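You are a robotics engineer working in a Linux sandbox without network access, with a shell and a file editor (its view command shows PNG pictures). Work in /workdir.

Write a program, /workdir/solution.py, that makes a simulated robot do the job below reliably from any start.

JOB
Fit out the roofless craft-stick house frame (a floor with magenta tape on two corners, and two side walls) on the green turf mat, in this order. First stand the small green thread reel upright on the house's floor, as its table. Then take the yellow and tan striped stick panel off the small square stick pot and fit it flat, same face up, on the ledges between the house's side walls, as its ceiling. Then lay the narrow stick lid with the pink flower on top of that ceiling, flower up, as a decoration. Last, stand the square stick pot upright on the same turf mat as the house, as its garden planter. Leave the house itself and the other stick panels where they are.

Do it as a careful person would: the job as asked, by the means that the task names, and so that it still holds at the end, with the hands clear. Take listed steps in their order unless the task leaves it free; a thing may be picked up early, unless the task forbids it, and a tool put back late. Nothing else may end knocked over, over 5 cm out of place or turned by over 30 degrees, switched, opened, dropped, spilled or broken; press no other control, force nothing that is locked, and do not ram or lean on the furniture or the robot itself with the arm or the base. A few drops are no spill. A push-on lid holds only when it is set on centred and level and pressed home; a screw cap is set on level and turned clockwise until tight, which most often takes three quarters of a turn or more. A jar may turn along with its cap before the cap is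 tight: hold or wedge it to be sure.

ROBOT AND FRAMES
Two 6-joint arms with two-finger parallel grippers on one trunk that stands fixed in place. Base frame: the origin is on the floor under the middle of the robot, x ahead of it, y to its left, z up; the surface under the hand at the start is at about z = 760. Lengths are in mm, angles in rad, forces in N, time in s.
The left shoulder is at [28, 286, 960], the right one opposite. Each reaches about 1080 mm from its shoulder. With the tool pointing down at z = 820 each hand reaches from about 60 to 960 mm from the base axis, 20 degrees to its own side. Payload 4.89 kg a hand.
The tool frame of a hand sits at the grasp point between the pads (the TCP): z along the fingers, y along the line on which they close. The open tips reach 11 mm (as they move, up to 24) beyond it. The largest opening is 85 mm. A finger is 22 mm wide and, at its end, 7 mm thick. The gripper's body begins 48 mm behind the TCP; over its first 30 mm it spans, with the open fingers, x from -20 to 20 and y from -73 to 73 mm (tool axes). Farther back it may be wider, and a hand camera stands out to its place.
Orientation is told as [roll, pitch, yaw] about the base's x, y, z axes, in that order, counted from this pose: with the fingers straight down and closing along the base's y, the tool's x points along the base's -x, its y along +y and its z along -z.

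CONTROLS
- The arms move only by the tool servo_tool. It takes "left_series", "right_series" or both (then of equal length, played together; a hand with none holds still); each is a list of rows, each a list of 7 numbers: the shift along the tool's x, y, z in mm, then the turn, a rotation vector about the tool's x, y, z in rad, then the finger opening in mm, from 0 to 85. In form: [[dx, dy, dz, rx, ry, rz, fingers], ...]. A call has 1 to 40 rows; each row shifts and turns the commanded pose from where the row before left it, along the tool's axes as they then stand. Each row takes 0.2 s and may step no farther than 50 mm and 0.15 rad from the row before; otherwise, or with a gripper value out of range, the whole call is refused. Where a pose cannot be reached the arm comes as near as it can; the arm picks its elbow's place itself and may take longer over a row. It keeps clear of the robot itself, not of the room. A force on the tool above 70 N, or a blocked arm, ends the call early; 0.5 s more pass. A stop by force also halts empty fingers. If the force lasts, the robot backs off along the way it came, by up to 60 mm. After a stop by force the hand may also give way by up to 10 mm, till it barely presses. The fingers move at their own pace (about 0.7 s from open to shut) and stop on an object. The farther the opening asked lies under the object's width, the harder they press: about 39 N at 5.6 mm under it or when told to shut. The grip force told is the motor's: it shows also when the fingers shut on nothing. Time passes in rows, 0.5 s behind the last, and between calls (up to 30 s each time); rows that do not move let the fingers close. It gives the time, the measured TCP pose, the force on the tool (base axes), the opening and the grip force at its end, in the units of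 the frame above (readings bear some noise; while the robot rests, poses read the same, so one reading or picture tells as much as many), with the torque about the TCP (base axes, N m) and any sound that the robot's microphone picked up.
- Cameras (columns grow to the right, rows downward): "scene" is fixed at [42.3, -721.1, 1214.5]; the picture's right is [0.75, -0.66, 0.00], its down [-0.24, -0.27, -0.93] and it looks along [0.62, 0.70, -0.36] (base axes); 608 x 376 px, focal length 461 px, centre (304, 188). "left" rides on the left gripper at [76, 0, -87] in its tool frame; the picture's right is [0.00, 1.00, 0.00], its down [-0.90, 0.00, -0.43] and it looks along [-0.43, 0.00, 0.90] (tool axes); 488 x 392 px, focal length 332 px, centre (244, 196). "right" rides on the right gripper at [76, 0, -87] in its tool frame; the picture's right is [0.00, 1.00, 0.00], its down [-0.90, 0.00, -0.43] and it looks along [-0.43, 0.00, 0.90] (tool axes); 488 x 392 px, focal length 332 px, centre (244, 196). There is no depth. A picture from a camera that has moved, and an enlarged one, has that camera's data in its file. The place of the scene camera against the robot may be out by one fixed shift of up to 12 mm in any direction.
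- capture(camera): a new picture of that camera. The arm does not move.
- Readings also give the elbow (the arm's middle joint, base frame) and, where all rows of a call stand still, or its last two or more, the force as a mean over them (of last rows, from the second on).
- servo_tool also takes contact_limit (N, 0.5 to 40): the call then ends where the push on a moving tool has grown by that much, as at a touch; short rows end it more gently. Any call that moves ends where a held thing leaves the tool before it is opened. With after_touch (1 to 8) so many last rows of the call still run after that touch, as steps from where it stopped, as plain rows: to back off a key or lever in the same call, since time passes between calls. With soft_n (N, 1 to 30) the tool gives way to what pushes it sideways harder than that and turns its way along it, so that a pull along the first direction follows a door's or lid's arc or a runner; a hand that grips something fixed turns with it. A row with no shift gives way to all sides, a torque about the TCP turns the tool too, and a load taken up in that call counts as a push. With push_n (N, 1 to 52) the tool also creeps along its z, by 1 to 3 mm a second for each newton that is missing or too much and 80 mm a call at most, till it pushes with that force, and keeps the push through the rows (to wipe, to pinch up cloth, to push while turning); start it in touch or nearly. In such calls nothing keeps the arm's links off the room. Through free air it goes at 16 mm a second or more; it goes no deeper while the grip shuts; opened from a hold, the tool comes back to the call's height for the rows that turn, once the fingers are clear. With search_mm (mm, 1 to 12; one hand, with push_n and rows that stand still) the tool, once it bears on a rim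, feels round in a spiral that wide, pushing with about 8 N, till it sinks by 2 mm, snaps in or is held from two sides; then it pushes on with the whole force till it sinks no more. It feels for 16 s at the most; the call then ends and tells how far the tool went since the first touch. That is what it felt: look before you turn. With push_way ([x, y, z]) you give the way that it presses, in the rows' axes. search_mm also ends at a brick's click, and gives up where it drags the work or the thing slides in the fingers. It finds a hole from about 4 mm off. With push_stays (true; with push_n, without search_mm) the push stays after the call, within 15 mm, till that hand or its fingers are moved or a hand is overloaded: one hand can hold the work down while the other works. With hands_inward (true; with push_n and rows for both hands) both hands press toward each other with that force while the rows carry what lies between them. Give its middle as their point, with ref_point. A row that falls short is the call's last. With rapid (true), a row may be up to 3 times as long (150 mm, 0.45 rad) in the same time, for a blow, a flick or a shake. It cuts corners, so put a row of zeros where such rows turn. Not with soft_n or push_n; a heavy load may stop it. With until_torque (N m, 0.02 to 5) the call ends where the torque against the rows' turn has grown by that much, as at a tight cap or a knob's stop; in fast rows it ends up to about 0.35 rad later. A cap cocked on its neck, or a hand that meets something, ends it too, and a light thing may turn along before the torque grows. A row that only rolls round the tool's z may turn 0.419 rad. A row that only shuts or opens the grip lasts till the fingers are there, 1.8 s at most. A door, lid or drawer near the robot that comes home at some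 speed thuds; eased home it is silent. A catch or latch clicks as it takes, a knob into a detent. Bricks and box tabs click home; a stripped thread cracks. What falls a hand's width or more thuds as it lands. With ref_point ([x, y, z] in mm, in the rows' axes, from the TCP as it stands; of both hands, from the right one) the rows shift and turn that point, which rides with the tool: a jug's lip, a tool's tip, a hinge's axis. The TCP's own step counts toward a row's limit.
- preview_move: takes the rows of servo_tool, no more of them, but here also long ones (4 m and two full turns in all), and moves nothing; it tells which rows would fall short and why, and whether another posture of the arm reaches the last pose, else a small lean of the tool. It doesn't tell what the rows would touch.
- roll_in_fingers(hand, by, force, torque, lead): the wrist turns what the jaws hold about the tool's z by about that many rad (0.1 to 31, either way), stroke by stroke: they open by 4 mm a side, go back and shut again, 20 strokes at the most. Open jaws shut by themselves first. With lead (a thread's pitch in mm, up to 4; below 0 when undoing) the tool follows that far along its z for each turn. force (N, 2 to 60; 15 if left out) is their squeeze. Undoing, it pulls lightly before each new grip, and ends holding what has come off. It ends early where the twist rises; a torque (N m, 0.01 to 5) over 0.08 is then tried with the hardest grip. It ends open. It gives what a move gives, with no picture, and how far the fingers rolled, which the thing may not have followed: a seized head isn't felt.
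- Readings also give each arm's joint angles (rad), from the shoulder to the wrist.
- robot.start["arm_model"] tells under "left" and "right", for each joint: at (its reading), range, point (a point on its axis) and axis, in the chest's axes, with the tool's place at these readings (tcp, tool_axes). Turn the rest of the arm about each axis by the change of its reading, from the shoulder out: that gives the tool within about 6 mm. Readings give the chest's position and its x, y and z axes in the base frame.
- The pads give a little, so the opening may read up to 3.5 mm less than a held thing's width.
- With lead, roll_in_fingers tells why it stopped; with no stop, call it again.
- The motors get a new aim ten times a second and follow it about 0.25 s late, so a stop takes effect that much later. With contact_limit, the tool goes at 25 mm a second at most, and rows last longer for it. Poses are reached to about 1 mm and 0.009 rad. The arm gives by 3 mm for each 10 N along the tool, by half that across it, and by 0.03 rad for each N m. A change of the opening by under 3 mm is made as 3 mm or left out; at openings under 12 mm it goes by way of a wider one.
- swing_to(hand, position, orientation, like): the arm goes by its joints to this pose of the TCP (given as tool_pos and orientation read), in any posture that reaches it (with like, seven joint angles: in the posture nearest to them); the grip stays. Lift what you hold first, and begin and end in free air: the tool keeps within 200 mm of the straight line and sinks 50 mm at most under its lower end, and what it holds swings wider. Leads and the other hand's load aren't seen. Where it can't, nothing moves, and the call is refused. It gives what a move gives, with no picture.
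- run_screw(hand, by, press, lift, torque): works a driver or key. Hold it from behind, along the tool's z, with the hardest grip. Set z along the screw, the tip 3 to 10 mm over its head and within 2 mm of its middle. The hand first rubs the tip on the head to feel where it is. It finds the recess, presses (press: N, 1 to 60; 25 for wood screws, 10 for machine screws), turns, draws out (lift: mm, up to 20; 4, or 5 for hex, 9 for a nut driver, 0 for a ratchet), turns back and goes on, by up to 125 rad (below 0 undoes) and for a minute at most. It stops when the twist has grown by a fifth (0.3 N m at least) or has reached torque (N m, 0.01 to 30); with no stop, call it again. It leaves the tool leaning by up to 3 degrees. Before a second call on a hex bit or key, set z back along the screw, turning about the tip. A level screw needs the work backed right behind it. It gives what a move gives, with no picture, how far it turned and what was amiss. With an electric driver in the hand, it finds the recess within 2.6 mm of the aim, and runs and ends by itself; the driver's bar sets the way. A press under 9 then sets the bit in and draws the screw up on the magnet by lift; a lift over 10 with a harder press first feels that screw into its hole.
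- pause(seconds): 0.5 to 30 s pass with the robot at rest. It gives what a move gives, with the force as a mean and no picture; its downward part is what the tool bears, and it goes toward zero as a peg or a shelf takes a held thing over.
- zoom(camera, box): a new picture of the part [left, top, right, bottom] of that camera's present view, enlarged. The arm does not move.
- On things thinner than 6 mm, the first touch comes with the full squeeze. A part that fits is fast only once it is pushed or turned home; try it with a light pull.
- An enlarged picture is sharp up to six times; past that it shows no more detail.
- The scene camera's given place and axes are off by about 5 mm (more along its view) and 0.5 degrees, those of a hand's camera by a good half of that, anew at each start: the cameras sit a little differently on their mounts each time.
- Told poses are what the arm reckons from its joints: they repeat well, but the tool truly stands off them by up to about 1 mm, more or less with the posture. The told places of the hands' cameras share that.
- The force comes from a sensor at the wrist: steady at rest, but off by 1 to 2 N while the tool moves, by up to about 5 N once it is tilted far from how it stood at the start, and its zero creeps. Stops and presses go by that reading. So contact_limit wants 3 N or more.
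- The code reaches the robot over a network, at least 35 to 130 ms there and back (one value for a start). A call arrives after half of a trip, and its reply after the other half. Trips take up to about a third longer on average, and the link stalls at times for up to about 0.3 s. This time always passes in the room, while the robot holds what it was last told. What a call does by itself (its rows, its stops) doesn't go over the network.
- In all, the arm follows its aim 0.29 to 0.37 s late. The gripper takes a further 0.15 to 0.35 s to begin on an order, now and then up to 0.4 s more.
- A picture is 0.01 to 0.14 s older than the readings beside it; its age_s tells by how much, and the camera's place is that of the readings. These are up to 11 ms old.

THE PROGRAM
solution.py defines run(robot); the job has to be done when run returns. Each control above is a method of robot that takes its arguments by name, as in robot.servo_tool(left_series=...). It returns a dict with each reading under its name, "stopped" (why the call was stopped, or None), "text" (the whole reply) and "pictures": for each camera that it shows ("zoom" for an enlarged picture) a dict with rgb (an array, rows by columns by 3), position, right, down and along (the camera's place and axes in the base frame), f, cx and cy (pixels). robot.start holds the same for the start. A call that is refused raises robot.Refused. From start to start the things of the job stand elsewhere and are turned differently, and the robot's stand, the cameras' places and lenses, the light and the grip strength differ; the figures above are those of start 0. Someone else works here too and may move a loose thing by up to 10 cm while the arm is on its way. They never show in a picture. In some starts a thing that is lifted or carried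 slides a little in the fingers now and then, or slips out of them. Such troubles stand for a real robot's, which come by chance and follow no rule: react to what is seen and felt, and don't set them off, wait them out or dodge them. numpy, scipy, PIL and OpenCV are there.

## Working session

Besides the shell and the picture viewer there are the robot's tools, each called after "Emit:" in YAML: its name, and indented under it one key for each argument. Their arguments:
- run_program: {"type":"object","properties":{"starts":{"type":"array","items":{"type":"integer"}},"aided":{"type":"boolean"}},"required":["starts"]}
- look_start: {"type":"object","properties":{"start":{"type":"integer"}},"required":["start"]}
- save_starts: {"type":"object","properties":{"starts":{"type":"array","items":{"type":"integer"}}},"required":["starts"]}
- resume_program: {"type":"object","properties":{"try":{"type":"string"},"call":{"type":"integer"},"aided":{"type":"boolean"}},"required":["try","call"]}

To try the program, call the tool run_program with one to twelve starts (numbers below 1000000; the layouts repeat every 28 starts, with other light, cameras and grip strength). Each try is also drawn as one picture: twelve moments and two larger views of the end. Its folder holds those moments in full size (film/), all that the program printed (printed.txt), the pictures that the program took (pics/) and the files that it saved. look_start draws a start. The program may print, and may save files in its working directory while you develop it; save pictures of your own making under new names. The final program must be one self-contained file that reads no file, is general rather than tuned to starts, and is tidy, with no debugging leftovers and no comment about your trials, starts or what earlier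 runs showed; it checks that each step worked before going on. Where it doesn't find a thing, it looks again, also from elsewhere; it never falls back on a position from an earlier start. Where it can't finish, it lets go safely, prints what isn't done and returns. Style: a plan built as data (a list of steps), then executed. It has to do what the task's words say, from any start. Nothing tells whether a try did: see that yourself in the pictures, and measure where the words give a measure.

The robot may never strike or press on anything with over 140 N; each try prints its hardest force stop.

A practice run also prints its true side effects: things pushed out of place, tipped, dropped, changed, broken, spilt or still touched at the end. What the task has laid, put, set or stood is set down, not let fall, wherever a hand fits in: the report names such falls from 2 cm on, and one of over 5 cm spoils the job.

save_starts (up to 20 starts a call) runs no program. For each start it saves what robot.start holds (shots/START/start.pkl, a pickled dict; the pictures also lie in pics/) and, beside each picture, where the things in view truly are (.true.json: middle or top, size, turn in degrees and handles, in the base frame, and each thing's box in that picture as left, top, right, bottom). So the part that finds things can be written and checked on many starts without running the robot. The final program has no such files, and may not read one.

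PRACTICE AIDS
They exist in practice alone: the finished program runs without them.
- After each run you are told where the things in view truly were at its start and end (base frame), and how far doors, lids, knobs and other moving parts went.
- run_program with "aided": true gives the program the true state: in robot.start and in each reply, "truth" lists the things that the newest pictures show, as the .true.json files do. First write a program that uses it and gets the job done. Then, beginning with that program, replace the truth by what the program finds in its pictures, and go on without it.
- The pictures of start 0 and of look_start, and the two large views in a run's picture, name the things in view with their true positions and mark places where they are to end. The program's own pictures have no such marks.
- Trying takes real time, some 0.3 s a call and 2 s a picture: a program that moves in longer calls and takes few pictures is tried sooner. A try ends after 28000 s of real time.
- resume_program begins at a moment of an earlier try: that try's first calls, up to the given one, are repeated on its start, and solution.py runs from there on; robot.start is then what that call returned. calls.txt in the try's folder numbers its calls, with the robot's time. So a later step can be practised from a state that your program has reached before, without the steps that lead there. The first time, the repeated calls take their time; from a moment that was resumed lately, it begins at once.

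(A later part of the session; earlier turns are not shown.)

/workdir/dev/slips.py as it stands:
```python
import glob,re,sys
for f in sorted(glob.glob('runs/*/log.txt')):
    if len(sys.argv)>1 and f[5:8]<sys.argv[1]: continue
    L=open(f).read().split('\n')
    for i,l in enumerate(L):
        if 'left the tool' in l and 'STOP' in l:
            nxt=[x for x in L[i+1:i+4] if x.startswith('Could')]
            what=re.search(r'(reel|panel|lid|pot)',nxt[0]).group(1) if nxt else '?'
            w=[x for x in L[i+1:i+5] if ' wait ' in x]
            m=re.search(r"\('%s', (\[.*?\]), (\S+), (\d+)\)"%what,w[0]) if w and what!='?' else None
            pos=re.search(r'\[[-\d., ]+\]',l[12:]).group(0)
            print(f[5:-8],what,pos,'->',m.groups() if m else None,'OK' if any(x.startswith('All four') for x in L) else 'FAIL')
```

Emit:
run_program:
  starts: [32,33,35,38,41,42,43,44,45,46,47,48]
  aided: true

```text
start 32: the program ran to its end; ended at 448 s after 257 calls; force stops 0; side effects: none; picture: runs/036_start32/film.png
truly, at the start (base frame, mm): green thread reel middle [446.0, 259.0, 770.0], turned 94.0 degrees; house frame floor top [845.0, 88.0, 857.0], turned -86.0 degrees; striped stick panel middle [552.0, 230.0, 807.0], turned -90.0 degrees; house frame ledges top [845.0, 88.0, 928.0], turned -86.0 degrees; flower lid middle [427.0, -227.0, 773.0], turned 162.0 degrees; top of the striped panel top [552.0, 230.0, 809.0], turned -90.0 degrees; square stick pot middle [551.0, 230.0, 783.0], turned -90.0 degrees; green turf mat middle [828.0, 63.0, 833.0], turned -90.0 degrees; roof panel middle [922.0, -141.0, 895.0], turned -109.0 degrees; white tape liner middle [735.0, -243.0, 832.0], its own corners [[741.0, -219.0, 831.0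], [699.0, -292.0, 829.0], [718.0, -277.0, 831.0], [777.0, -205.0, 837.0]], 100% lying open; white tape liner middle [787.0, -168.0, 838.0], its own corners [[787.0, -134.0, 837.0], [770.0, -196.0, 836.0], [792.0, -179.0, 838.0], [793.0, -132.0, 838.0]], 100% lying open; white tape liner middle [771.0, -209.0, 834.0], its own corners [[741.0, -172.0, 834.0], [791.0, -251.0, 830.0], [801.0, -246.0, 833.0], [765.0, -184.0, 839.0]], 100% lying open; craft stick middle [802.0, -141.0, 838.0], turned -81.0 degrees; craft stick middle [805.0, -152.0, 840.0], turned -168.0 degrees; wood chip middle [710.0, 30.0, 838.0], turned -115.0 degrees; craft stick middle [795.0, -191.0, 831.0], turned -40.0 degrees
truly, at the end (base frame, mm): green thread reel middle [825.0, 85.0, 867.0], turned 93.0 degrees; house frame floor top [845.0, 88.0, 857.0], turned -86.0 degrees; striped stick panel middle [845.0, 88.0, 930.0], turned -86.0 degrees; house frame ledges top [845.0, 88.0, 928.0], turned -86.0 degrees; flower lid middle [845.0, 84.0, 945.0], turned 10.0 degrees; top of the striped panel top [845.0, 88.0, 932.0], turned -86.0 degrees; square stick pot middle [745.0, 182.0, 860.0], turned 5.0 degrees; green turf mat middle [828.0, 63.0, 833.0], turned -90.0 degrees; roof panel middle [922.0, -141.0, 895.0], turned -109.0 degrees; purple tape piece middle [469.0, -601.0, 764.0], turned -95.0 degrees; purple tape piece middle [471.0, -627.0, 764.0], turned -86.0 degrees; wood chip middle [575.0, -605.0, 761.0], turned -140.0 degrees; tape board middle [500.0, -640.0, 761.0], turned -90.0 degrees; purple tape piece middle [468.0, -653.0, 764.0], turned -92.0 degrees; wood chip middle [610.0, -570.0, 761.0], turned -70.0 degrees; purple tape piece middle [470.0, -679.0, 764.0],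 turned -83.0 degrees
truly, parts that move: bead box lid turns from 0 (shut) to 150 (open) degrees: -0 at the start, -0 to -0 on the way, -0 at the end
Could not stand the reel on the house's floor: the left hand did not get where it was sent (stopped in row 13 (left hand): the held thing left the too
Could not lay the lid on the ceiling: the right hand did not get where it was sent (stopped in row 3 (right hand): the held thing left the tool; the c
Could not lay the lid on the ceiling: the right hand did not get where it was sent (stopped in row 23 (right hand): the held thing left the tool; the 
Could not lay the lid on the ceiling: the fingers did not close on the lid as they should
All four things are in their places.

start 33: the program ran to its end; ended at 235 s after 136 calls; force stops 0; side effects: none; picture: runs/036_start33/film.png
truly, at the start (base frame, mm): green thread reel middle [570.0, -88.0, 770.0], turned 56.0 degrees; house frame floor top [945.0, 38.0, 857.0], turned -86.0 degrees; striped stick panel middle [652.0, 180.0, 807.0], turned -90.0 degrees; house frame ledges top [945.0, 38.0, 928.0], turned -86.0 degrees; flower lid middle [552.0, -316.0, 773.0], turned 92.0 degrees; top of the striped panel top [652.0, 180.0, 809.0], turned -90.0 degrees; square stick pot middle [651.0, 180.0, 783.0], turned -90.0 degrees; green turf mat middle [928.0, 13.0, 833.0], turned -90.0 degrees; roof panel middle [1022.0, -191.0, 895.0], turned -109.0 degrees; pen stand with a star middle [809.0, 342.0, 802.0], turned -114.0 degrees; braided stick pot middle [904.0, 393.0, 887.0], turned -90.0 degrees; olive lattice basket middle [940.0, 345.0, 857.0], turned -122.0 degrees; pink-lined stick pot middle [965.0, 373.0, 883.0], turned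 -90.0 degrees; small brown stand middle [944.0, 337.0, 797.0], turned -122.0 degrees; stick stand with bows middle [985.0, 312.0, 896.0], turned -90.0 degrees; skewer panel middle [947.0, 157.0, 840.0], turned -83.0 degrees
truly, at the end (base frame, mm): green thread reel middle [922.0, 37.0, 867.0], turned 101.0 degrees; house frame floor top [945.0, 38.0, 857.0], turned -86.0 degrees; square stick pot middle [846.0, 122.0, 860.0], turned 5.0 degrees; green turf mat middle [928.0, 13.0, 833.0], turned -90.0 degrees; purple tape piece middle [569.0, -651.0, 764.0], turned -95.0 degrees; purple tape piece middle [571.0, -677.0, 764.0], turned -86.0 degrees; purple tape piece middle [568.0, -703.0, 764.0], turned -92.0 degrees; tape board middle [600.0, -690.0, 761.0], turned -90.0 degrees; purple tape piece middle [570.0, -729.0, 764.0], turned -83.0 degrees; wood chip middle [710.0, -620.0, 761.0], turned -70.0 degrees; wood chip middle [465.0, -775.0, 761.0], turned -30.0 degrees; craft stick middle [545.0, -815.0, 761.0], turned -52.0 degrees; round jute trivet middle [812.0, -492.0, 763.0], turned -90.0 degrees
truly, parts that move: bead box lid turns from 0 (shut) to 150 (open) degrees: -0 at the start, -0 to -0 on the way, -0 at the end
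All four things are in their places.

start 35: the program ran to its end; ended at 218 s after 124 calls; force stops 0; side effects: none; picture: runs/036_start35/film.png
truly, at the start (base frame, mm): green thread reel middle [412.0, -101.0, 770.0], turned -96.0 degrees; house frame floor top [895.0, 38.0, 857.0], turned -86.0 degrees; striped stick panel middle [602.0, 180.0, 807.0], turned -90.0 degrees; house frame ledges top [895.0, 38.0, 928.0], turned -86.0 degrees; flower lid middle [615.0, -239.0, 773.0], turned 28.0 degrees; top of the striped panel top [602.0, 180.0, 809.0], turned -90.0 degrees; square stick pot middle [601.0, 180.0, 783.0], turned -90.0 degrees; green turf mat middle [878.0, 13.0, 833.0], turned -90.0 degrees; roof panel middle [972.0, -191.0, 895.0], turned -109.0 degrees; maroon bottle cap middle [600.0, -80.0, 766.0], turned -90.0 degrees; braided stick pot middle [854.0, 393.0, 887.0], turned -90.0 degrees; pen stand with a star middle [759.0, 342.0, 802.0], turned -114.0 degrees; white tape liner middle [785.0, -293.0, 832.0], its own corners [[791.0, -269.0, 831.0], [749.0, -342.0, 829.0], [768.0, -327.0, 831.0], [827.0, -255.0, 837.0]], 100% lying open; white tape liner middle [821.0, -259.0, 834.0], its own corners [[791.0, -222.0, 834.0], [841.0, -301.0, 830.0], [851.0, -296.0, 833.0], [815.0, -234.0, 839.0]], 100% lying open; white tape liner middle [837.0, -218.0, 838.0], its own corners [[837.0, -184.0, 837.0], [820.0, -246.0, 836.0], [842.0, -229.0, 838.0], [843.0, -182.0, 838.0]], 100% lying open; olive lattice basket middle [890.0, 345.0, 857.0], turned -122.0 degrees
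truly, at the end (base frame, mm): green thread reel middle [873.0, 36.0, 867.0], turned -14.0 degrees; house frame floor top [895.0, 38.0, 857.0], turned -86.0 degrees; striped stick panel middle [896.0, 38.0, 930.0], turned -85.0 degrees; house frame ledges top [895.0, 38.0, 928.0], turned -86.0 degrees; flower lid middle [895.0, 36.0, 945.0], turned 11.0 degrees; top of the striped panel top [896.0, 38.0, 932.0], turned -85.0 degrees; square stick pot middle [796.0, 131.0, 860.0], turned 5.0 degrees; green turf mat middle [878.0, 13.0, 833.0], turned -90.0 degrees; roof panel middle [972.0, -191.0, 895.0], turned -109.0 degrees; purple tape piece middle [519.0, -651.0, 764.0], turned -95.0 degrees; purple tape piece middle [521.0, -677.0, 764.0], turned -86.0 degrees; tape board middle [550.0, -690.0, 761.0], turned -90.0 degrees; purple tape piece middle [518.0, -703.0, 764.0], turned -92.0 degrees; wood chip middle [660.0, -620.0, 761.0], turned -70.0 degrees; purple tape piece middle [520.0, -729.0, 764.0], turned -83.0 degrees; round jute trivet middle [762.0, -492.0, 763.0], turned -90.0 degrees
truly, parts that move: bead box lid turns from 0 (shut) to 150 (open) degrees: -0 at the start, -0 to -0 on the way, -0 at the end
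All four things are in their places.

start 38: the program ran to its end; ended at 223 s after 126 calls; force stops 0; side effects: none; picture: runs/036_start38/film.png
truly, at the start (base frame, mm): green thread reel middle [477.0, -83.0, 770.0], turned 178.0 degrees; house frame floor top [945.0, 38.0, 857.0], turned -86.0 degrees; striped stick panel middle [652.0, 180.0, 807.0], turned -90.0 degrees; house frame ledges top [945.0, 38.0, 928.0], turned -86.0 degrees; flower lid middle [563.0, -141.0, 773.0], turned -113.0 degrees; top of the striped panel top [652.0, 180.0, 809.0], turned -90.0 degrees; square stick pot middle [651.0, 180.0, 783.0], turned -90.0 degrees; green turf mat middle [928.0, 13.0, 833.0], turned -90.0 degrees; roof panel middle [1022.0, -191.0, 895.0], turned -109.0 degrees; braided stick pot middle [904.0, 393.0, 887.0], turned -90.0 degrees; pen stand with a star middle [809.0, 342.0, 802.0], turned -114.0 degrees; pink-lined stick pot middle [965.0, 373.0, 883.0], turned -90.0 degrees; olive lattice basket middle [940.0, 345.0, 857.0], turned -122.0 degrees; pink tin middle [892.0, 540.0, 830.0], turned -90.0 degrees; small brown stand middle [944.0, 337.0, 797.0], turned -122.0 degrees; stick stand with bows middle [985.0, 312.0, 896.0], turned -90.0 degrees
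truly, at the end (base frame, mm): green thread reel middle [923.0, 36.0, 867.0], turned -158.0 degrees; house frame floor top [945.0, 38.0, 857.0], turned -86.0 degrees; striped stick panel middle [944.0, 39.0, 930.0], turned -85.0 degrees; house frame ledges top [945.0, 38.0, 928.0], turned -86.0 degrees; flower lid middle [944.0, 34.0, 945.0], turned 10.0 degrees; top of the striped panel top [944.0, 39.0, 932.0], turned -85.0 degrees; square stick pot middle [843.0, 127.0, 860.0], turned -92.0 degrees; green turf mat middle [928.0, 13.0, 833.0], turned -90.0 degrees; roof panel middle [1022.0, -191.0, 895.0], turned -109.0 degrees; purple tape piece middle [569.0, -651.0, 764.0], turned -95.0 degrees; purple tape piece middle [571.0, -677.0, 764.0], turned -86.0 degrees; purple tape piece middle [568.0, -703.0, 764.0], turned -92.0 degrees; tape board middle [600.0, -690.0, 761.0], turned -90.0 degrees; purple tape piece middle [570.0, -729.0, 764.0], turned -83.0 degrees; wood chip middle [710.0, -620.0, 761.0], turned -70.0 degrees; wood chip middle [465.0, -775.0, 761.0], turned -30.0 degrees
truly, parts that move: bead box lid turns from 0 (shut) to 150 (open) degrees: -0 at the start, -0 to -0 on the way, -0 at the end
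All four things are in their places.

start 41: the program ran to its end; ended at 222 s after 124 calls; force stops 0; side effects: none; picture: runs/036_start41/film.png
truly, at the start (base frame, mm): green thread reel middle [451.0, 147.0, 770.0], turned 82.0 degrees; house frame floor top [895.0, 38.0, 857.0], turned -86.0 degrees; striped stick panel middle [602.0, 180.0, 807.0], turned -90.0 degrees; house frame ledges top [895.0, 38.0, 928.0], turned -86.0 degrees; flower lid middle [498.0, -361.0, 773.0], turned 44.0 degrees; top of the striped panel top [602.0, 180.0, 809.0], turned -90.0 degrees; square stick pot middle [601.0, 180.0, 783.0], turned -90.0 degrees; green turf mat middle [878.0, 13.0, 833.0], turned -90.0 degrees; roof panel middle [972.0, -191.0, 895.0], turned -109.0 degrees; white tape liner middle [785.0, -293.0, 832.0], its own corners [[791.0, -269.0, 831.0], [749.0, -342.0, 829.0], [768.0, -327.0, 831.0], [827.0, -255.0, 837.0]], 100% lying open; maroon bottle cap middle [600.0, -80.0, 766.0], turned -90.0 degrees; white tape liner middle [821.0, -259.0, 834.0], its own corners [[791.0, -222.0, 834.0], [841.0, -301.0, 830.0], [851.0, -296.0, 833.0], [815.0, -234.0, 839.0]], 100% lying open; white tape liner middle [837.0, -218.0, 838.0], its own corners [[837.0, -184.0, 837.0], [820.0, -246.0, 836.0], [842.0, -229.0, 838.0], [843.0, -182.0, 838.0]], 100% lying open; craft stick middle [852.0, -191.0, 838.0], turned -81.0 degrees; craft stick middle [855.0, -202.0, 840.0], turned -168.0 degrees; craft stick middle [845.0, -241.0, 831.0], turned -40.0 degrees
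truly, at the end (base frame, mm): green thread reel middle [874.0, 35.0, 867.0], turned 115.0 degrees; house frame floor top [895.0, 38.0, 857.0], turned -86.0 degrees; striped stick panel middle [895.0, 38.0, 930.0], turned -86.0 degrees; house frame ledges top [895.0, 38.0, 928.0], turned -86.0 degrees; flower lid middle [896.0, 35.0, 945.0], turned 12.0 degrees; top of the striped panel top [895.0, 38.0, 932.0], turned -86.0 degrees; square stick pot middle [796.0, 131.0, 860.0], turned 4.0 degrees; green turf mat middle [878.0, 13.0, 833.0], turned -90.0 degrees; roof panel middle [972.0, -191.0, 895.0], turned -109.0 degrees; purple tape piece middle [519.0, -651.0, 764.0], turned -95.0 degrees; purple tape piece middle [521.0, -677.0, 764.0], turned -86.0 degrees; tape board middle [550.0, -690.0, 761.0], turned -90.0 degrees; purple tape piece middle [518.0, -703.0, 764.0], turned -92.0 degrees; wood chip middle [625.0, -655.0, 761.0], turned -140.0 degrees; wood chip middle [660.0, -620.0, 761.0], turned -70.0 degrees; purple tape piece middle [520.0, -729.0, 764.0], turned -83.0 degrees
truly, parts that move: bead box lid turns from 0 (shut) to 150 (open) degrees: -0 at the start, -0 to -0 on the way, -0 at the end
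All four things are in their places.

start 42: the program ran to its end; ended at 211 s after 123 calls; force stops 0; side effects: none; picture: runs/036_start42/film.png
truly, at the start (base frame, mm): green thread reel middle [485.0, 240.0, 770.0], turned -4.0 degrees; house frame floor top [895.0, 38.0, 857.0], turned -86.0 degrees; striped stick panel middle [602.0, 180.0, 807.0], turned -90.0 degrees; house frame ledges top [895.0, 38.0, 928.0], turned -86.0 degrees; flower lid middle [418.0, -330.0, 773.0], turned -162.0 degrees; top of the striped panel top [602.0, 180.0, 809.0], turned -90.0 degrees; square stick pot middle [601.0, 180.0, 783.0], turned -90.0 degrees; green turf mat middle [878.0, 13.0, 833.0], turned -90.0 degrees; roof panel middle [972.0, -191.0, 895.0], turned -109.0 degrees; braided stick pot middle [854.0, 393.0, 887.0], turned -90.0 degrees; pen stand with a star middle [759.0, 342.0, 802.0], turned -114.0 degrees; maroon bottle cap middle [600.0, -80.0, 766.0], turned -90.0 degrees; pink-lined stick pot middle [915.0, 373.0, 883.0], turned -90.0 degrees; olive lattice basket middle [890.0, 345.0, 857.0], turned -122.0 degrees; white tape liner middle [785.0, -293.0, 832.0], its own corners [[791.0, -269.0, 831.0], [749.0, -342.0, 829.0], [768.0, -327.0, 831.0], [827.0, -255.0, 837.0]], 100% lying open; pink tin middle [842.0, 540.0, 830.0], turned -90.0 degrees
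truly, at the end (base frame, mm): green thread reel middle [873.0, 36.0, 867.0], turned 11.0 degrees; house frame floor top [895.0, 38.0, 857.0], turned -86.0 degrees; striped stick panel middle [895.0, 38.0, 930.0], turned -85.0 degrees; house frame ledges top [895.0, 38.0, 928.0], turned -86.0 degrees; flower lid middle [895.0, 35.0, 945.0], turned 11.0 degrees; top of the striped panel top [895.0, 38.0, 932.0], turned -85.0 degrees; square stick pot middle [792.0, 126.0, 860.0], turned 5.0 degrees; green turf mat middle [878.0, 13.0, 833.0], turned -90.0 degrees; roof panel middle [972.0, -191.0, 895.0], turned -109.0 degrees; purple tape piece middle [519.0, -651.0, 764.0], turned -95.0 degrees; purple tape piece middle [521.0, -677.0, 764.0], turned -86.0 degrees; tape board middle [550.0, -690.0, 761.0], turned -90.0 degrees; purple tape piece middle [518.0, -703.0, 764.0], turned -92.0 degrees; wood chip middle [660.0, -620.0, 761.0], turned -70.0 degrees; purple tape piece middle [520.0, -729.0, 764.0], turned -83.0 degrees; round jute trivet middle [762.0, -492.0, 763.0], turned -90.0 degrees
truly, parts that move: bead box lid turns from 0 (shut) to 150 (open) degrees: -0 at the start, -0 to -0 on the way, -0 at the end
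All four things are in their places.

start 43: the program ran to its end; ended at 362 s after 218 calls; force stops 0; side effects: none; picture: runs/036_start43/film.png
truly, at the start (base frame, mm): green thread reel middle [483.0, 57.0, 770.0], turned -179.0 degrees; house frame floor top [845.0, 38.0, 857.0], turned -86.0 degrees; striped stick panel middle [552.0, 180.0, 807.0], turned -90.0 degrees; house frame ledges top [845.0, 38.0, 928.0], turned -86.0 degrees; flower lid middle [448.0, -264.0, 773.0], turned -72.0 degrees; top of the striped panel top [552.0, 180.0, 809.0], turned -90.0 degrees; square stick pot middle [551.0, 180.0, 783.0], turned -90.0 degrees; green turf mat middle [828.0, 13.0, 833.0], turned -90.0 degrees; roof panel middle [922.0, -191.0, 895.0], turned -109.0 degrees; pen stand with a star middle [709.0, 342.0, 802.0], turned -114.0 degrees; white tape liner middle [735.0, -293.0, 832.0], its own corners [[741.0, -269.0, 831.0], [699.0, -342.0, 829.0], [718.0, -327.0, 831.0], [777.0, -255.0, 837.0]], 100% lying open; wood chip middle [710.0, -20.0, 838.0], turned -115.0 degrees; braided stick pot middle [804.0, 393.0, 887.0], turned -90.0 degrees; white tape liner middle [771.0, -259.0, 834.0], its own corners [[741.0, -222.0, 834.0], [791.0, -301.0, 830.0], [801.0, -296.0, 833.0], [765.0, -234.0, 839.0]], 100% lying open; maroon bottle cap middle [550.0, -80.0, 766.0], turned -90.0 degrees; white tape liner middle [787.0, -218.0, 838.0], its own corners [[787.0, -184.0, 837.0], [770.0, -246.0, 836.0], [792.0, -229.0, 838.0], [793.0, -182.0, 838.0]], 100% lying open
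truly, at the end (base frame, mm): green thread reel middle [822.0, 35.0, 867.0], turned -151.0 degrees; house frame floor top [845.0, 38.0, 857.0], turned -86.0 degrees; striped stick panel middle [844.0, 38.0, 930.0], turned -86.0 degrees; house frame ledges top [845.0, 38.0, 928.0], turned -86.0 degrees; flower lid middle [843.0, 34.0, 945.0], turned 10.0 degrees; top of the striped panel top [844.0, 38.0, 932.0], turned -86.0 degrees; square stick pot middle [743.0, 131.0, 860.0], turned 5.0 degrees; green turf mat middle [828.0, 13.0, 833.0], turned -90.0 degrees; roof panel middle [922.0, -191.0, 895.0], turned -109.0 degrees; purple tape piece middle [469.0, -651.0, 764.0], turned -95.0 degrees; purple tape piece middle [471.0, -677.0, 764.0], turned -86.0 degrees; wood chip middle [610.0, -620.0, 761.0], turned -70.0 degrees; wood chip middle [575.0, -655.0, 761.0], turned -140.0 degrees; tape board middle [500.0, -690.0, 761.0], turned -90.0 degrees; purple tape piece middle [468.0, -703.0, 764.0], turned -92.0 degrees; purple tape piece middle [470.0, -729.0, 764.0], turned -83.0 degrees
truly, parts that move: bead box lid turns from 0 (shut) to 150 (open) degrees: -0 at the start, -0 to -0 on the way, -0 at the end
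Could not stand the reel on the house's floor: the left hand did not get where it was sent (stopped in row 3 (left hand): the held thing left the tool
Could not lay the lid on the ceiling: the right hand did not get where it was sent (stopped in row 14 (right hand): the held thing left the tool; the 
Could not lay the lid on the ceiling: the right hand did not get where it was sent (stopped in row 2 (right hand): the held thing left the tool; the c
All four things are in their places.

start 44: the program ran to its end; ended at 319 s after 187 calls; force stops 0; side effects: none; picture: runs/036_start44/film.png
truly, at the start (base frame, mm): green thread reel middle [494.0, 170.0, 770.0], turned -147.0 degrees; house frame floor top [895.0, 38.0, 857.0], turned -86.0 degrees; striped stick panel middle [602.0, 180.0, 807.0], turned -90.0 degrees; house frame ledges top [895.0, 38.0, 928.0], turned -86.0 degrees; flower lid middle [603.0, -365.0, 773.0], turned 87.0 degrees; top of the striped panel top [602.0, 180.0, 809.0], turned -90.0 degrees; square stick pot middle [601.0, 180.0, 783.0], turned -90.0 degrees; green turf mat middle [878.0, 13.0, 833.0], turned -90.0 degrees; roof panel middle [972.0, -191.0, 895.0], turned -109.0 degrees; braided stick pot middle [854.0, 393.0, 887.0], turned -90.0 degrees; pen stand with a star middle [759.0, 342.0, 802.0], turned -114.0 degrees; pink-lined stick pot middle [915.0, 373.0, 883.0], turned -90.0 degrees; olive lattice basket middle [890.0, 345.0, 857.0], turned -122.0 degrees; white tape liner middle [785.0, -293.0, 832.0], its own corners [[791.0, -269.0, 831.0], [749.0, -342.0, 829.0], [768.0, -327.0, 831.0], [827.0, -255.0, 837.0]], 100% lying open; small brown stand middle [894.0, 337.0, 797.0],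 turned -122.0 degrees; stick stand with bows middle [935.0, 312.0, 896.0], turned -90.0 degrees
truly, at the end (base frame, mm): green thread reel middle [873.0, 36.0, 867.0], turned -123.0 degrees; house frame floor top [895.0, 38.0, 857.0], turned -86.0 degrees; striped stick panel middle [895.0, 38.0, 930.0], turned -85.0 degrees; house frame ledges top [895.0, 38.0, 928.0], turned -86.0 degrees; flower lid middle [896.0, 36.0, 945.0], turned 11.0 degrees; top of the striped panel top [895.0, 38.0, 932.0], turned -85.0 degrees; square stick pot middle [793.0, 133.0, 860.0], turned 6.0 degrees; green turf mat middle [878.0, 13.0, 833.0], turned -90.0 degrees; roof panel middle [972.0, -191.0, 895.0], turned -109.0 degrees; purple tape piece middle [519.0, -651.0, 764.0], turned -95.0 degrees; purple tape piece middle [521.0, -677.0, 764.0], turned -86.0 degrees; tape board middle [550.0, -690.0, 761.0], turned -90.0 degrees; purple tape piece middle [518.0, -703.0, 764.0], turned -92.0 degrees; wood chip middle [625.0, -655.0, 761.0], turned -140.0 degrees; wood chip middle [660.0, -620.0, 761.0], turned -70.0 degrees; purple tape piece middle [520.0, -729.0, 764.0], turned -83.0 degrees
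truly, parts that move: bead box lid turns from 0 (shut) to 150 (open) degrees: -0 at the start, -0 to -0 on the way, -0 at the end
Could not lay the lid on the ceiling: the right hand did not get where it was sent (stopped in row 14 (right hand): the held thing left the tool; the 
Could not stand the pot on the turf mat: the left hand did not get where it was sent (stopped in row 13 (left hand): the held thing left the tool; the
All four things are in their places.

start 45: the program ran to its end; ended at 315 s after 188 calls; force stops 0; side effects: none; picture: runs/036_start45/film.png
truly, at the start (base frame, mm): green thread reel middle [554.0, -36.0, 770.0], turned 3.0 degrees; house frame floor top [945.0, 88.0, 857.0], turned -86.0 degrees; striped stick panel middle [652.0, 230.0, 807.0], turned -90.0 degrees; house frame ledges top [945.0, 88.0, 928.0], turned -86.0 degrees; flower lid middle [614.0, -320.0, 773.0], turned -43.0 degrees; top of the striped panel top [652.0, 230.0, 809.0], turned -90.0 degrees; square stick pot middle [651.0, 230.0, 783.0], turned -90.0 degrees; green turf mat middle [928.0, 63.0, 833.0], turned -90.0 degrees; roof panel middle [1022.0, -141.0, 895.0], turned -109.0 degrees; maroon bottle cap middle [650.0, -30.0, 766.0], turned -90.0 degrees; white tape liner middle [835.0, -243.0, 832.0], its own corners [[841.0, -219.0, 831.0], [799.0, -292.0, 829.0], [818.0, -277.0, 831.0], [877.0, -205.0, 837.0]], 100% lying open; white tape liner middle [871.0, -209.0, 834.0], its own corners [[841.0, -172.0, 834.0], [891.0, -251.0, 830.0], [901.0, -246.0, 833.0], [865.0, -184.0, 839.0]], 100% lying open; pen stand with a star middle [809.0, 392.0, 802.0], turned -114.0 degrees
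truly, at the end (base frame, mm): green thread reel middle [922.0, 87.0, 867.0], turned 49.0 degrees; house frame floor top [945.0, 88.0, 857.0], turned -86.0 degrees; striped stick panel middle [945.0, 87.0, 930.0], turned -86.0 degrees; house frame ledges top [945.0, 88.0, 928.0], turned -86.0 degrees; flower lid middle [948.0, 84.0, 945.0], turned 10.0 degrees; top of the striped panel top [945.0, 87.0, 932.0], turned -86.0 degrees; square stick pot middle [840.0, 175.0, 860.0], turned -92.0 degrees; green turf mat middle [928.0, 63.0, 833.0], turned -90.0 degrees; roof panel middle [1022.0, -141.0, 895.0], turned -109.0 degrees; purple tape piece middle [569.0, -601.0, 764.0], turned -95.0 degrees; purple tape piece middle [571.0, -627.0, 764.0], turned -86.0 degrees; purple tape piece middle [568.0, -653.0, 764.0], turned -92.0 degrees; tape board middle [600.0, -640.0, 761.0], turned -90.0 degrees; purple tape piece middle [570.0, -679.0, 764.0], turned -83.0 degrees; wood chip middle [465.0, -725.0, 761.0], turned -30.0 degrees; wood chip middle [710.0, -570.0, 761.0], turned -70.0 degrees
truly, parts that move: bead box lid turns from 0 (shut) to 150 (open) degrees: -0 at the start, -0 to -0 on the way, -0 at the end
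Could not lay the lid on the ceiling: the right hand did not get where it was sent (stopped in row 3 (right hand): the held thing left the tool; the c
Could not lay the lid on the ceiling: the right hand did not get where it was sent (stopped in row 4 (right hand): the held thing left the tool; the c
All four things are in their places.

start 46: the program ran to its end; ended at 232 s after 134 calls; force stops 0; side effects: none; picture: runs/036_start46/film.png
truly, at the start (base frame, mm): green thread reel middle [519.0, -135.0, 770.0], turned 72.0 degrees; house frame floor top [895.0, -12.0, 857.0], turned -85.0 degrees; striped stick panel middle [602.0, 130.0, 807.0], turned -90.0 degrees; house frame ledges top [895.0, -12.0, 928.0], turned -85.0 degrees; flower lid middle [564.0, -257.0, 773.0], turned -93.0 degrees; top of the striped panel top [602.0, 130.0, 809.0], turned -90.0 degrees; square stick pot middle [601.0, 130.0, 783.0], turned -90.0 degrees; green turf mat middle [878.0, -37.0, 833.0], turned -90.0 degrees; roof panel middle [972.0, -241.0, 895.0], turned -109.0 degrees; maroon bottle cap middle [600.0, -130.0, 766.0], turned -90.0 degrees; white tape liner middle [785.0, -343.0, 832.0], its own corners [[791.0, -319.0, 831.0], [749.0, -392.0, 829.0], [768.0, -377.0, 831.0], [827.0, -305.0, 837.0]], 100% lying open; white tape liner middle [821.0, -309.0, 834.0], its own corners [[791.0, -272.0, 834.0], [841.0, -351.0, 830.0], [851.0, -346.0, 833.0], [815.0, -284.0, 839.0]], 100% lying open; white tape liner middle [837.0, -267.0, 838.0], its own corners [[837.0, -233.0, 837.0], [820.0, -296.0, 836.0], [842.0, -279.0, 838.0], [843.0, -232.0, 838.0]], 100% lying open; pen stand with a star middle [759.0, 292.0, 802.0], turned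 -114.0 degrees; white tape liner middle [838.0, -344.0, 831.0], its own corners [[835.0, -336.0, 831.0], [816.0, -362.0, 831.0], [865.0, -342.0, 832.0], [867.0, -331.0, 830.0]], 100% lying open; craft stick middle [845.0, -291.0, 831.0], turned -40.0 degrees
truly, at the end (base frame, mm): green thread reel middle [873.0, -14.0, 867.0], turned 137.0 degrees; house frame floor top [895.0, -12.0, 857.0], turned -85.0 degrees; striped stick panel middle [895.0, -13.0, 930.0], turned -86.0 degrees; house frame ledges top [895.0, -12.0, 928.0], turned -85.0 degrees; flower lid middle [897.0, -16.0, 945.0], turned 11.0 degrees; top of the striped panel top [895.0, -13.0, 932.0], turned -86.0 degrees; square stick pot middle [795.0, 80.0, 860.0], turned 5.0 degrees; green turf mat middle [878.0, -37.0, 833.0], turned -90.0 degrees; roof panel middle [972.0, -241.0, 895.0], turned -109.0 degrees; purple tape piece middle [519.0, -701.0, 764.0], turned -95.0 degrees; purple tape piece middle [521.0, -727.0, 764.0], turned -86.0 degrees; tape board middle [550.0, -740.0, 761.0], turned -90.0 degrees; wood chip middle [660.0, -670.0, 761.0], turned -70.0 degrees; purple tape piece middle [518.0, -753.0, 764.0], turned -92.0 degrees; purple tape piece middle [520.0, -779.0, 764.0], turned -83.0 degrees; round jute trivet middle [762.0, -542.0, 763.0], turned -90.0 degrees
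truly, parts that move: bead box lid turns from 0 (shut) to 150 (open) degrees: -0 at the start, -0 to -0 on the way, -0 at the end
All four things are in their places.

start 47: the program ran to its end; ended at 221 s after 134 calls; force stops 0; side effects: none; picture: runs/036_start47/film.png
truly, at the start (base frame, mm): green thread reel middle [530.0, 233.0, 770.0], turned 8.0 degrees; house frame floor top [895.0, 38.0, 857.0], turned -86.0 degrees; striped stick panel middle [602.0, 180.0, 807.0], turned -90.0 degrees; house frame ledges top [895.0, 38.0, 928.0], turned -86.0 degrees; flower lid middle [536.0, -271.0, 773.0], turned -41.0 degrees; top of the striped panel top [602.0, 180.0, 809.0], turned -90.0 degrees; square stick pot middle [601.0, 180.0, 783.0], turned -90.0 degrees; green turf mat middle [878.0, 13.0, 833.0], turned -90.0 degrees; roof panel middle [972.0, -191.0, 895.0], turned -109.0 degrees; maroon bottle cap middle [600.0, -80.0, 766.0], turned -90.0 degrees; pen stand with a star middle [759.0, 342.0, 802.0], turned -114.0 degrees; braided stick pot middle [854.0, 393.0, 887.0], turned -90.0 degrees; white tape liner middle [785.0, -293.0, 832.0], its own corners [[791.0, -269.0, 831.0], [749.0, -342.0, 829.0], [768.0, -327.0, 831.0], [827.0, -255.0, 837.0]], 100% lying open; white tape liner middle [837.0, -218.0, 838.0], its own corners [[837.0, -184.0, 837.0], [820.0, -246.0, 836.0], [842.0, -229.0, 838.0], [843.0, -182.0, 838.0]], 100% lying open; craft stick middle [860.0, -114.0, 841.0], turned -132.0 degrees; white tape liner middle [821.0, -259.0, 834.0], its own corners [[791.0, -222.0, 834.0], [841.0, -301.0, 830.0], [851.0, -296.0, 833.0], [815.0, -234.0, 839.0]], 100% lying open
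truly, at the end (base frame, mm): green thread reel middle [873.0, 36.0, 867.0], turned 22.0 degrees; house frame floor top [895.0, 38.0, 857.0], turned -86.0 degrees; striped stick panel middle [894.0, 38.0, 930.0], turned -85.0 degrees; house frame ledges top [895.0, 38.0, 928.0], turned -86.0 degrees; flower lid middle [894.0, 34.0, 945.0], turned 10.0 degrees; top of the striped panel top [894.0, 38.0, 932.0], turned -85.0 degrees; square stick pot middle [793.0, 132.0, 860.0], turned 5.0 degrees; green turf mat middle [878.0, 13.0, 833.0], turned -90.0 degrees; roof panel middle [972.0, -191.0, 895.0], turned -109.0 degrees; purple tape piece middle [519.0, -651.0, 764.0], turned -95.0 degrees; purple tape piece middle [521.0, -677.0, 764.0], turned -86.0 degrees; tape board middle [550.0, -690.0, 761.0], turned -90.0 degrees; purple tape piece middle [518.0, -703.0, 764.0], turned -92.0 degrees; wood chip middle [625.0, -655.0, 761.0], turned -140.0 degrees; wood chip middle [660.0, -620.0, 761.0], turned -70.0 degrees; purple tape piece middle [520.0, -729.0, 764.0], turned -83.0 degrees
truly, parts that move: bead box lid turns from 0 (shut) to 150 (open) degrees: -0 at the start, -0 to -0 on the way, -0 at the end
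All four things are in their places.

start 48: the program ran to its end; ended at 213 s after 123 calls; force stops 0; side effects: none; picture: runs/036_start48/film.png
truly, at the start (base frame, mm): green thread reel middle [499.0, -70.0, 770.0], turned 71.0 degrees; house frame floor top [895.0, 38.0, 857.0], turned -86.0 degrees; striped stick panel middle [602.0, 180.0, 807.0], turned -90.0 degrees; house frame ledges top [895.0, 38.0, 928.0], turned -86.0 degrees; flower lid middle [595.0, -340.0, 773.0], turned 124.0 degrees; top of the striped panel top [602.0, 180.0, 809.0], turned -90.0 degrees; square stick pot middle [601.0, 180.0, 783.0], turned -90.0 degrees; green turf mat middle [878.0, 13.0, 833.0], turned -90.0 degrees; roof panel middle [972.0, -191.0, 895.0], turned -109.0 degrees; white tape liner middle [785.0, -293.0, 832.0], its own corners [[791.0, -269.0, 831.0], [749.0, -342.0, 829.0], [768.0, -327.0, 831.0], [827.0, -255.0, 837.0]], 100% lying open; bead box lid middle [856.0, -331.0, 857.0], turned to -0.0 degrees (shut 0.0, open 150.0); white tape liner middle [821.0, -259.0, 834.0], its own corners [[791.0, -222.0, 834.0], [841.0, -301.0, 830.0], [851.0, -296.0, 833.0], [815.0, -234.0, 839.0]], 100% lying open; white tape liner middle [838.0, -294.0, 831.0], its own corners [[834.0, -286.0, 831.0], [816.0, -312.0, 831.0], [865.0, -292.0, 832.0], [866.0, -282.0, 830.0]], 100% lying open; clear bead box middle [856.0, -331.0, 842.0], turned -140.0 degrees; white tape liner middle [837.0, -218.0, 838.0], its own corners [[837.0, -184.0, 837.0], [820.0, -246.0, 836.0], [842.0, -229.0, 838.0], [843.0, -182.0, 838.0]], 100% lying open; white tape liner middle [852.0, -268.0, 830.0], its own corners [[846.0, -266.0, 830.0], [850.0,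 -273.0, 830.0], [857.0, -271.0, 830.0], [856.0, -263.0, 830.0]], 100% lying open
truly, at the end (base frame, mm): green thread reel middle [872.0, 36.0, 867.0], turned 136.0 degrees; house frame floor top [895.0, 38.0, 857.0], turned -86.0 degrees; striped stick panel middle [895.0, 39.0, 930.0], turned -85.0 degrees; house frame ledges top [895.0, 38.0, 928.0], turned -86.0 degrees; flower lid middle [896.0, 34.0, 945.0], turned 10.0 degrees; top of the striped panel top [895.0, 39.0, 932.0], turned -85.0 degrees; square stick pot middle [794.0, 131.0, 860.0], turned 5.0 degrees; green turf mat middle [878.0, 13.0, 833.0], turned -90.0 degrees; roof panel middle [972.0, -191.0, 895.0], turned -109.0 degrees; purple tape piece middle [519.0, -651.0, 764.0], turned -95.0 degrees; purple tape piece middle [521.0, -677.0, 764.0], turned -86.0 degrees; tape board middle [550.0, -690.0, 761.0], turned -90.0 degrees; purple tape piece middle [518.0, -703.0, 764.0], turned -92.0 degrees; wood chip middle [625.0, -655.0, 761.0], turned -140.0 degrees; wood chip middle [660.0, -620.0, 761.0], turned -70.0 degrees; purple tape piece middle [520.0, -729.0, 764.0], turned -83.0 degrees
truly, parts that move: bead box lid turns from 0 (shut) to 150 (open) degrees: -0 at the start, -0 to -0 on the way, -0 at the end
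All four things are in their places.
```

```bash
cd /workdir && python dev/slips.py 036; tail -12 runs/036_start33/log.txt | cut -c1-200; cat runs/036_start33/printed.txt | tail -5 | cut -c1-300
```

```text
036_start32 reel [559.3, 63.3, 850.4] -> ('[562.0, 91.0, 770.0]', '125.0', '0') OK
036_start32 lid [454.3, -242.6, 850.5] -> ('[422.0, -234.0, 773.0]', '155.0', '0') OK
036_start32 ? [449.5, -253.9, 784.1] -> None OK
036_start32 lid [536.1, -6.5, 850.1] -> ('[570.0, -63.0, 778.0]', '31.0', '17') OK
036_start43 reel [451.9, 68.2, 849.7] -> ('[469.0, 61.0, 770.0]', '175.0', '0') OK
036_start43 lid [562.0, 15.2, 849.0] -> ('[575.0, 0.0, 773.0]', '8.0', '0') OK
036_start43 lid [540.5, 2.1, 808.5] -> ('[572.0, 0.0, 773.0]', '9.0', '0') OK
036_start44 lid [602.5, -253.3, 849.7] -> ('[580.0, -271.0, 773.0]', '176.0', '0') OK
036_start44 pot [666.4, 115.4, 825.9] -> ('[620.0, 137.0, 783.0]', '-3.0', '0') OK
036_start45 lid [591.4, -289.6, 846.0] -> ('[616.0, -320.0, 773.0]', '-43.0', '0') OK
036_start45 lid [603.6, -229.4, 847.4] -> ('[622.0, -307.0, 773.0]', '-38.0', '0') OK
036_start45 ? [597.1, -278.8, 784.7] -> None OK
[123 211.2] grasp 55.7 [651.2 180.9 799.1]
[124 212.4] carry pot [650.7 181.1 823.7] w 55.7 g 39.3 in tool [ 4.4  0.3 15.1] tilt 0
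[125 213.3] carry pot [651.  180.9 824.8] w 55.7 g 38.7 in tool [ 4.6  0.  15.1] tilt 0
[126 216.7] carry pot [720.  111.2 824.9] w 55.7 g 39.7 in tool [ 4.5  0.8 15.3] tilt 0
[127 218.2] carry pot [719.5 111.2 896.5] w 55.7 g 39.2 in tool [ 4.2  0.7 16. ] tilt 0
[128 220.2] carry pot [824.8 119.5 897.2] w 55.7 g 39.0 in tool [ 4.4  0.5 15.6] tilt 0
[129 221.3] carry pot [844.9 121.  895.3] w 55.7 g 39.3 in tool [ 4.5  1.  15.7] tilt 0
[130 224.8] lower True [844.9 121.4 876.4] [-1.1, 0.4, 0.7]
[131 226.4] fingers True 67.2
[135 231.6] v36 pot [0.77, 0.77] [841.8 120.7 838.1] -86 err [-1.2  0.1  1.1] -1.0 tilt 0
[135 231.6] in_place True
All four things are in their places.
All four things are in their places.
```

View /workdir/runs/036_start33/film.png

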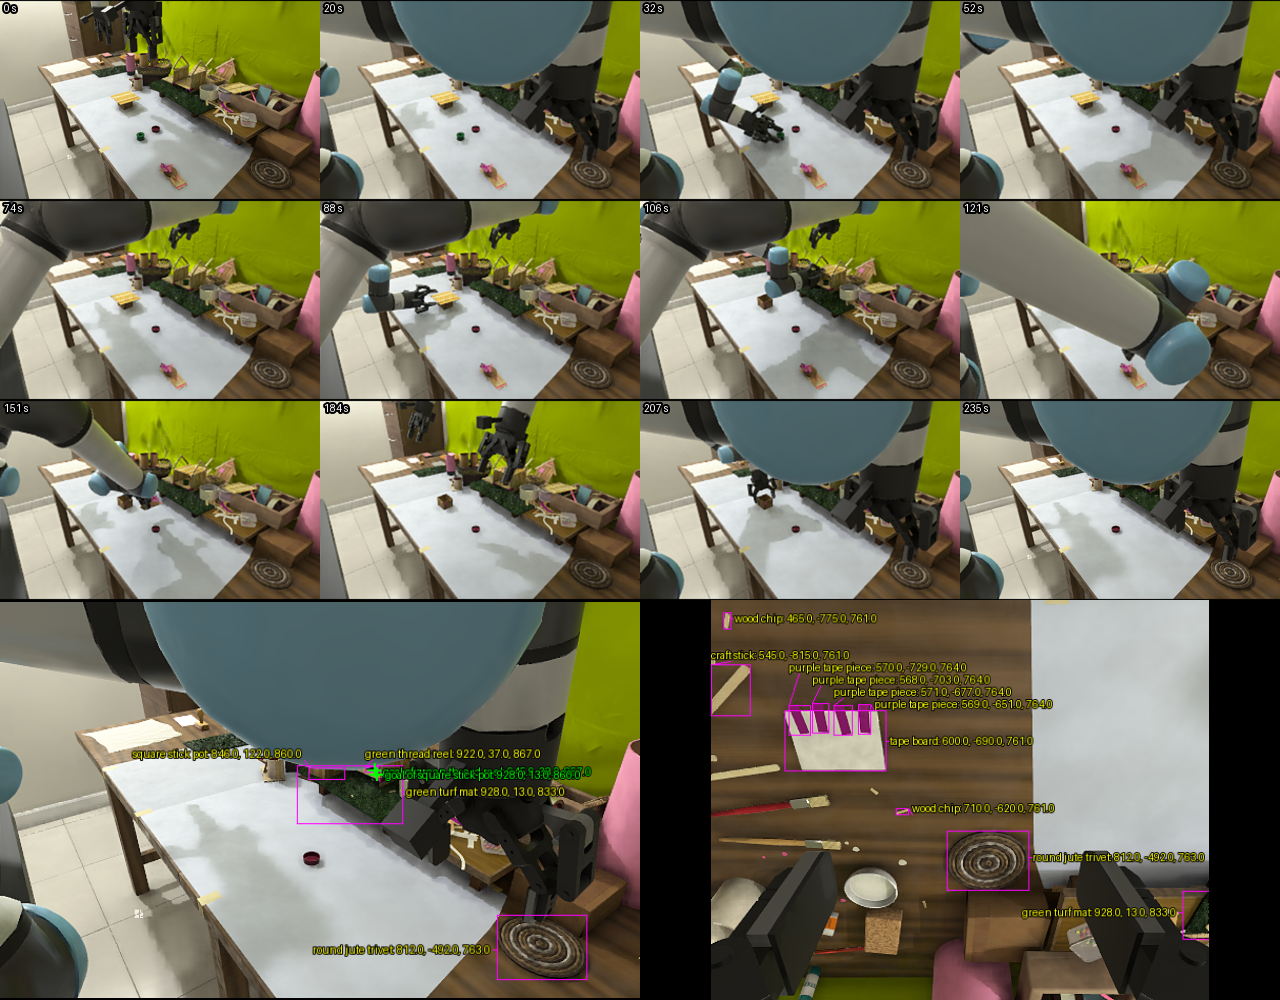

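```bash
cd /workdir && python dev/slips.py | grep -v "^03[345]" | cut -c1-130; echo; grep -l "All four\|Not done" runs/*/log.txt | wc -l; grep -h "^Could" runs/0{2,36}*/log.txt | grep -i panel | cut -c1-160 | sort | uniq -c
```

```text
011_start0 ? [423.0, -262.4, 801.1] -> None FAIL
012_start1 ? [497.1, -406.2, 939.2] -> None FAIL
016_start12 lid [623.9, -362.8, 988.8] -> None FAIL
016_start12 lid [565.3, -394.0, 953.7] -> None FAIL
016_start6 pot [545.9, 182.8, 907.8] -> None FAIL
018_start6 ? [546.3, 182.9, 853.1] -> None FAIL
019_start12 ? [565.2, -394.3, 843.5] -> None FAIL
020_start0 lid [802.4, -15.2, 980.2] -> ('[814.0, -14.0, 945.0]', '23.0', '0') FAIL
020_start16 reel [464.0, 182.4, 837.1] -> ('[480.0, 175.0, 770.0]', '-153.0', '0') OK
021_start0 ? [403.7, -259.6, 819.5] -> None FAIL
021_start0 ? [395.1, -236.2, 818.8] -> None FAIL
021_start0 ? [463.9, -363.7, 819.8] -> None FAIL
021_start0 ? [456.0, -264.8, 819.6] -> None FAIL
021_start1 ? [451.1, -351.7, 784.2] -> None FAIL
021_start1 ? [441.3, -289.2, 819.2] -> None FAIL
021_start1 ? [464.0, -363.2, 819.3] -> None FAIL
021_start1 ? [464.0, -242.8, 820.2] -> None FAIL
021_start1 ? [463.4, -256.8, 818.7] -> None FAIL
021_start1 ? [489.9, -276.6, 817.9] -> None FAIL
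021_start1 ? [464.3, -304.4, 817.9] -> None FAIL
021_start1 ? [451.2, -311.0, 818.2] -> None FAIL
022_start1 ? [440.0, -51.6, 821.6] -> None FAIL
022_start1 ? [525.0, 159.3, 824.9] -> None FAIL
023_start1 reel [723.8, 24.0, 903.2] -> ('[711.0, 22.0, 770.0]', '-65.0', '0') OK
023_start12 reel [633.4, -201.2, 850.4] -> ('[642.0, -191.0, 770.0]', '-44.0', '0') OK
023_start12 lid [554.5, -347.7, 843.0] -> ('[581.0, -324.0, 773.0]', '46.0', '0') OK
023_start16 lid [600.7, -265.8, 850.9] -> ('[592.0, -291.0, 773.0]', '169.0', '0') OK
023_start20 ? [606.0, -370.6, 784.2] -> None OK
023_start25 lid [416.8, -38.2, 847.9] -> ('[397.0, -26.0, 773.0]', '116.0', '0') OK
023_start27 lid [597.9, -234.2, 847.1] -> ('[577.0, -288.0, 773.0]', '-129.0', '0') OK
023_start6 lid [444.7, 16.9, 836.6] -> ('[456.0, -7.0, 773.0]', '-38.0', '0') OK
027_start7 ? [489.9, -234.4, 784.8] -> None FAIL
029_start33 lid [859.5, 31.3, 981.0] -> ('[861.0, 93.0, 861.0]', '91.0', '38') FAIL
029_start35 pot [701.5, 146.8, 908.4] -> ('[715.0, 142.0, 787.0]', '161.0', '90') FAIL
029_start36 reel [498.4, -9.3, 803.7] -> ('[510.0, -16.0, 770.0]', '-135.0', '0') OK
029_start38 lid [649.5, -1.5, 847.4] -> ('[671.0, -67.0, 761.0]', '-41.0', '157') FAIL
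036_start32 reel [559.3, 63.3, 850.4] -> ('[562.0, 91.0, 770.0]', '125.0', '0') OK
036_start32 lid [454.3, -242.6, 850.5] -> ('[422.0, -234.0, 773.0]', '155.0', '0') OK
036_start32 ? [449.5, -253.9, 784.1] -> None OK
036_start32 lid [536.1, -6.5, 850.1] -> ('[570.0, -63.0, 778.0]', '31.0', '17') OK
036_start43 reel [451.9, 68.2, 849.7] -> ('[469.0, 61.0, 770.0]', '175.0', '0') OK
036_start43 lid [562.0, 15.2, 849.0] -> ('[575.0, 0.0, 773.0]', '8.0', '0') OK
036_start43 lid [540.5, 2.1, 808.5] -> ('[572.0, 0.0, 773.0]', '9.0', '0') OK
036_start44 lid [602.5, -253.3, 849.7] -> ('[580.0, -271.0, 773.0]', '176.0', '0') OK
036_start44 pot [666.4, 115.4, 825.9] -> ('[620.0, 137.0, 783.0]', '-3.0', '0') OK
036_start45 lid [591.4, -289.6, 846.0] -> ('[616.0, -320.0, 773.0]', '-43.0', '0') OK
036_start45 lid [603.6, -229.4, 847.4] -> ('[622.0, -307.0, 773.0]', '-38.0', '0') OK
036_start45 ? [597.1, -278.8, 784.7] -> None OK

69
```

```bash
cd /workdir && for s in 32 43 44 45; do echo == $s; grep -E "carry panel|watch|grasp 2|grasp 1" runs/036_start$s/log.txt | cut -c1-150; done
```

```text
== 32
[ 87 157.9] grasp 2.0 [490.1 227.4 829.2]
[ 88 159.0] carry panel [489.8 227.6 858.9] w 2.0 g 16.6 in tool [ 1.6 -2.1 65.2] tilt 13
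[ 89 160.8] carry panel [489.7 227.2 949.1] w 2.0 g 16.7 in tool [ 1.  -2.2 65.3] tilt 13
[ 90 163.7] carry panel [643.8  71.5 948.6] w 2.0 g 16.4 in tool [ 1.3 -2.5 65.5] tilt 0
[ 91 163.7] watch hold [-65.2  -2.4  -0.9] 0.3 in house [-135.6    1.4   89.6]
[ 92 164.9] carry panel [644.5  70.2 948.5] w 2.0 g 16.8 in tool [ 1.  -2.4 65.8] tilt 0
[ 93 167.6] carry panel [779.4  80.7 949.1] w 2.0 g 17.2 in tool [ 1.6 -2.  65. ] tilt 0
[ 94 167.6] watch hold [-70.2  -2.6  -0.9] 0.5 in house [ 5.3  0.2 90.1]
[ 95 169.0] carry panel [779.7  80.8 940.9] w 2.0 g 16.7 in tool [ 1.5 -2.8 64.7] tilt 0
[ 97 171.5] watch hold [-70.2  -2.6  -1.2] 0.5 in house [ 5.5 -0.1 73.1]
== 43
[ 77 128.7] grasp 2.0 [485.4 178.3 828.3]
[ 78 129.7] carry panel [486.2 179.2 858.6] w 2.0 g 24.1 in tool [-0.3 -1.3 68.6] tilt 12
[ 79 131.4] carry panel [485.7 178.6 948.1] w 2.0 g 23.9 in tool [ 0.3 -0.7 69. ] tilt 12
[ 80 134.4] carry panel [641.9  22.2 948.5] w 2.0 g 23.9 in tool [-0.4 -1.5 69.3] tilt 0
[ 81 134.4] watch hold [-67.6  -0.9  -1. ] 0.6 in house [-132.9   -0.    90.8]
[ 82 135.5] carry panel [640.   21.6 948.2] w 2.0 g 24.0 in tool [ 0.2 -1.1 68.3] tilt 0
[ 83 138.0] carry panel [774.6  31.6 948.2] w 2.0 g 23.4 in tool [ 0.2 -1.1 68.7] tilt 0
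[ 84 138.0] watch hold [-70.1  -1.2  -0.9] 0.7 in house [ 2.7  0.2 90.4]
[ 85 139.2] carry panel [774.   31.3 940.2] w 2.0 g 23.6 in tool [ 0.4 -1.1 69.3] tilt 0
[ 87 141.8] watch hold [-72.6  -1.3  -1. ] 0.7 in house [ 4.9 -0.3 72.7]
== 44
[ 45  80.7] grasp 2.0 [535.9 178.7 828.3]
[ 46  81.9] carry panel [536.6 178.2 858.4] w 2.0 g 37.8 in tool [-0.7 -0.7 69.1] tilt 12
[ 47  83.7] carry panel [535.5 178.5 948.6] w 2.0 g 37.6 in tool [-1.1 -1.2 69.3] tilt 12
[ 48  86.8] carry panel [693.6  22.  947.8] w 2.0 g 37.6 in tool [-0.5 -0.5 68.6] tilt 0
[ 49  86.8] watch hold [-68.7  -1.8  -0.7] 1.1 in house [-132.6   -0.5   89.4]
[ 50  88.1] carry panel [691.2  20.4 948.2] w 2.0 g 36.9 in tool [-0.8 -0.9 69.1] tilt 0
[ 51  91.0] carry panel [826.2  31.7 948.5] w 2.0 g 37.3 in tool [-0.6 -1.3 69.1] tilt 0
[ 52  91.0] watch hold [-73.6  -1.9  -0.8] 1.0 in house [ 5.4 -0.5 90.2]
[ 53  92.4] carry panel [825.8  31.5 941.3] w 2.0 g 36.6 in tool [-0.4 -1.1 69.5] tilt 0
[ 55  95.2] watch hold [-73.6  -1.9  -0.8] 0.9 in house [ 5.5 -0.5 72.3]
== 45
[ 45  77.0] grasp 1.9 [585.7 228.9 828.1]
[ 46  78.2] carry panel [585.7 229.1 858.6] w 1.9 g 19.6 in tool [-0.4 -1.5 68.1] tilt 12
[ 47  80.0] carry panel [584.7 229.1 945.8] w 1.9 g 19.5 in tool [-0.3 -0.8 68.9] tilt 12
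[ 48  83.2] carry panel [745.4  71.2 946.4] w 1.9 g 20.4 in tool [ 0.  -1.6 68.8] tilt 0
[ 49  83.2] watch hold [-69.   -0.1  -1.2] 0.3 in house [-132.1   -0.2   89.8]
[ 50  84.4] carry panel [742.6  70.3 946.6] w 1.9 g 19.5 in tool [-0.  -2.  68.6] tilt 0
[ 51  87.2] carry panel [876.9  81.8 946.7] w 1.9 g 19.9 in tool [-0.6 -0.9 69.3] tilt 0
[ 52  87.2] watch hold [-73.9  -0.8  -1.2] 0.6 in house [ 4.8 -0.3 90.1]
[ 53  88.6] carry panel [876.8  81.2 938.7] w 1.9 g 19.7 in tool [-0.5 -0.9 68.4] tilt 0
[ 55  91.1] watch hold [-73.9  -0.7  -1.3] 0.7 in house [ 4.7  0.1 74. ]
```

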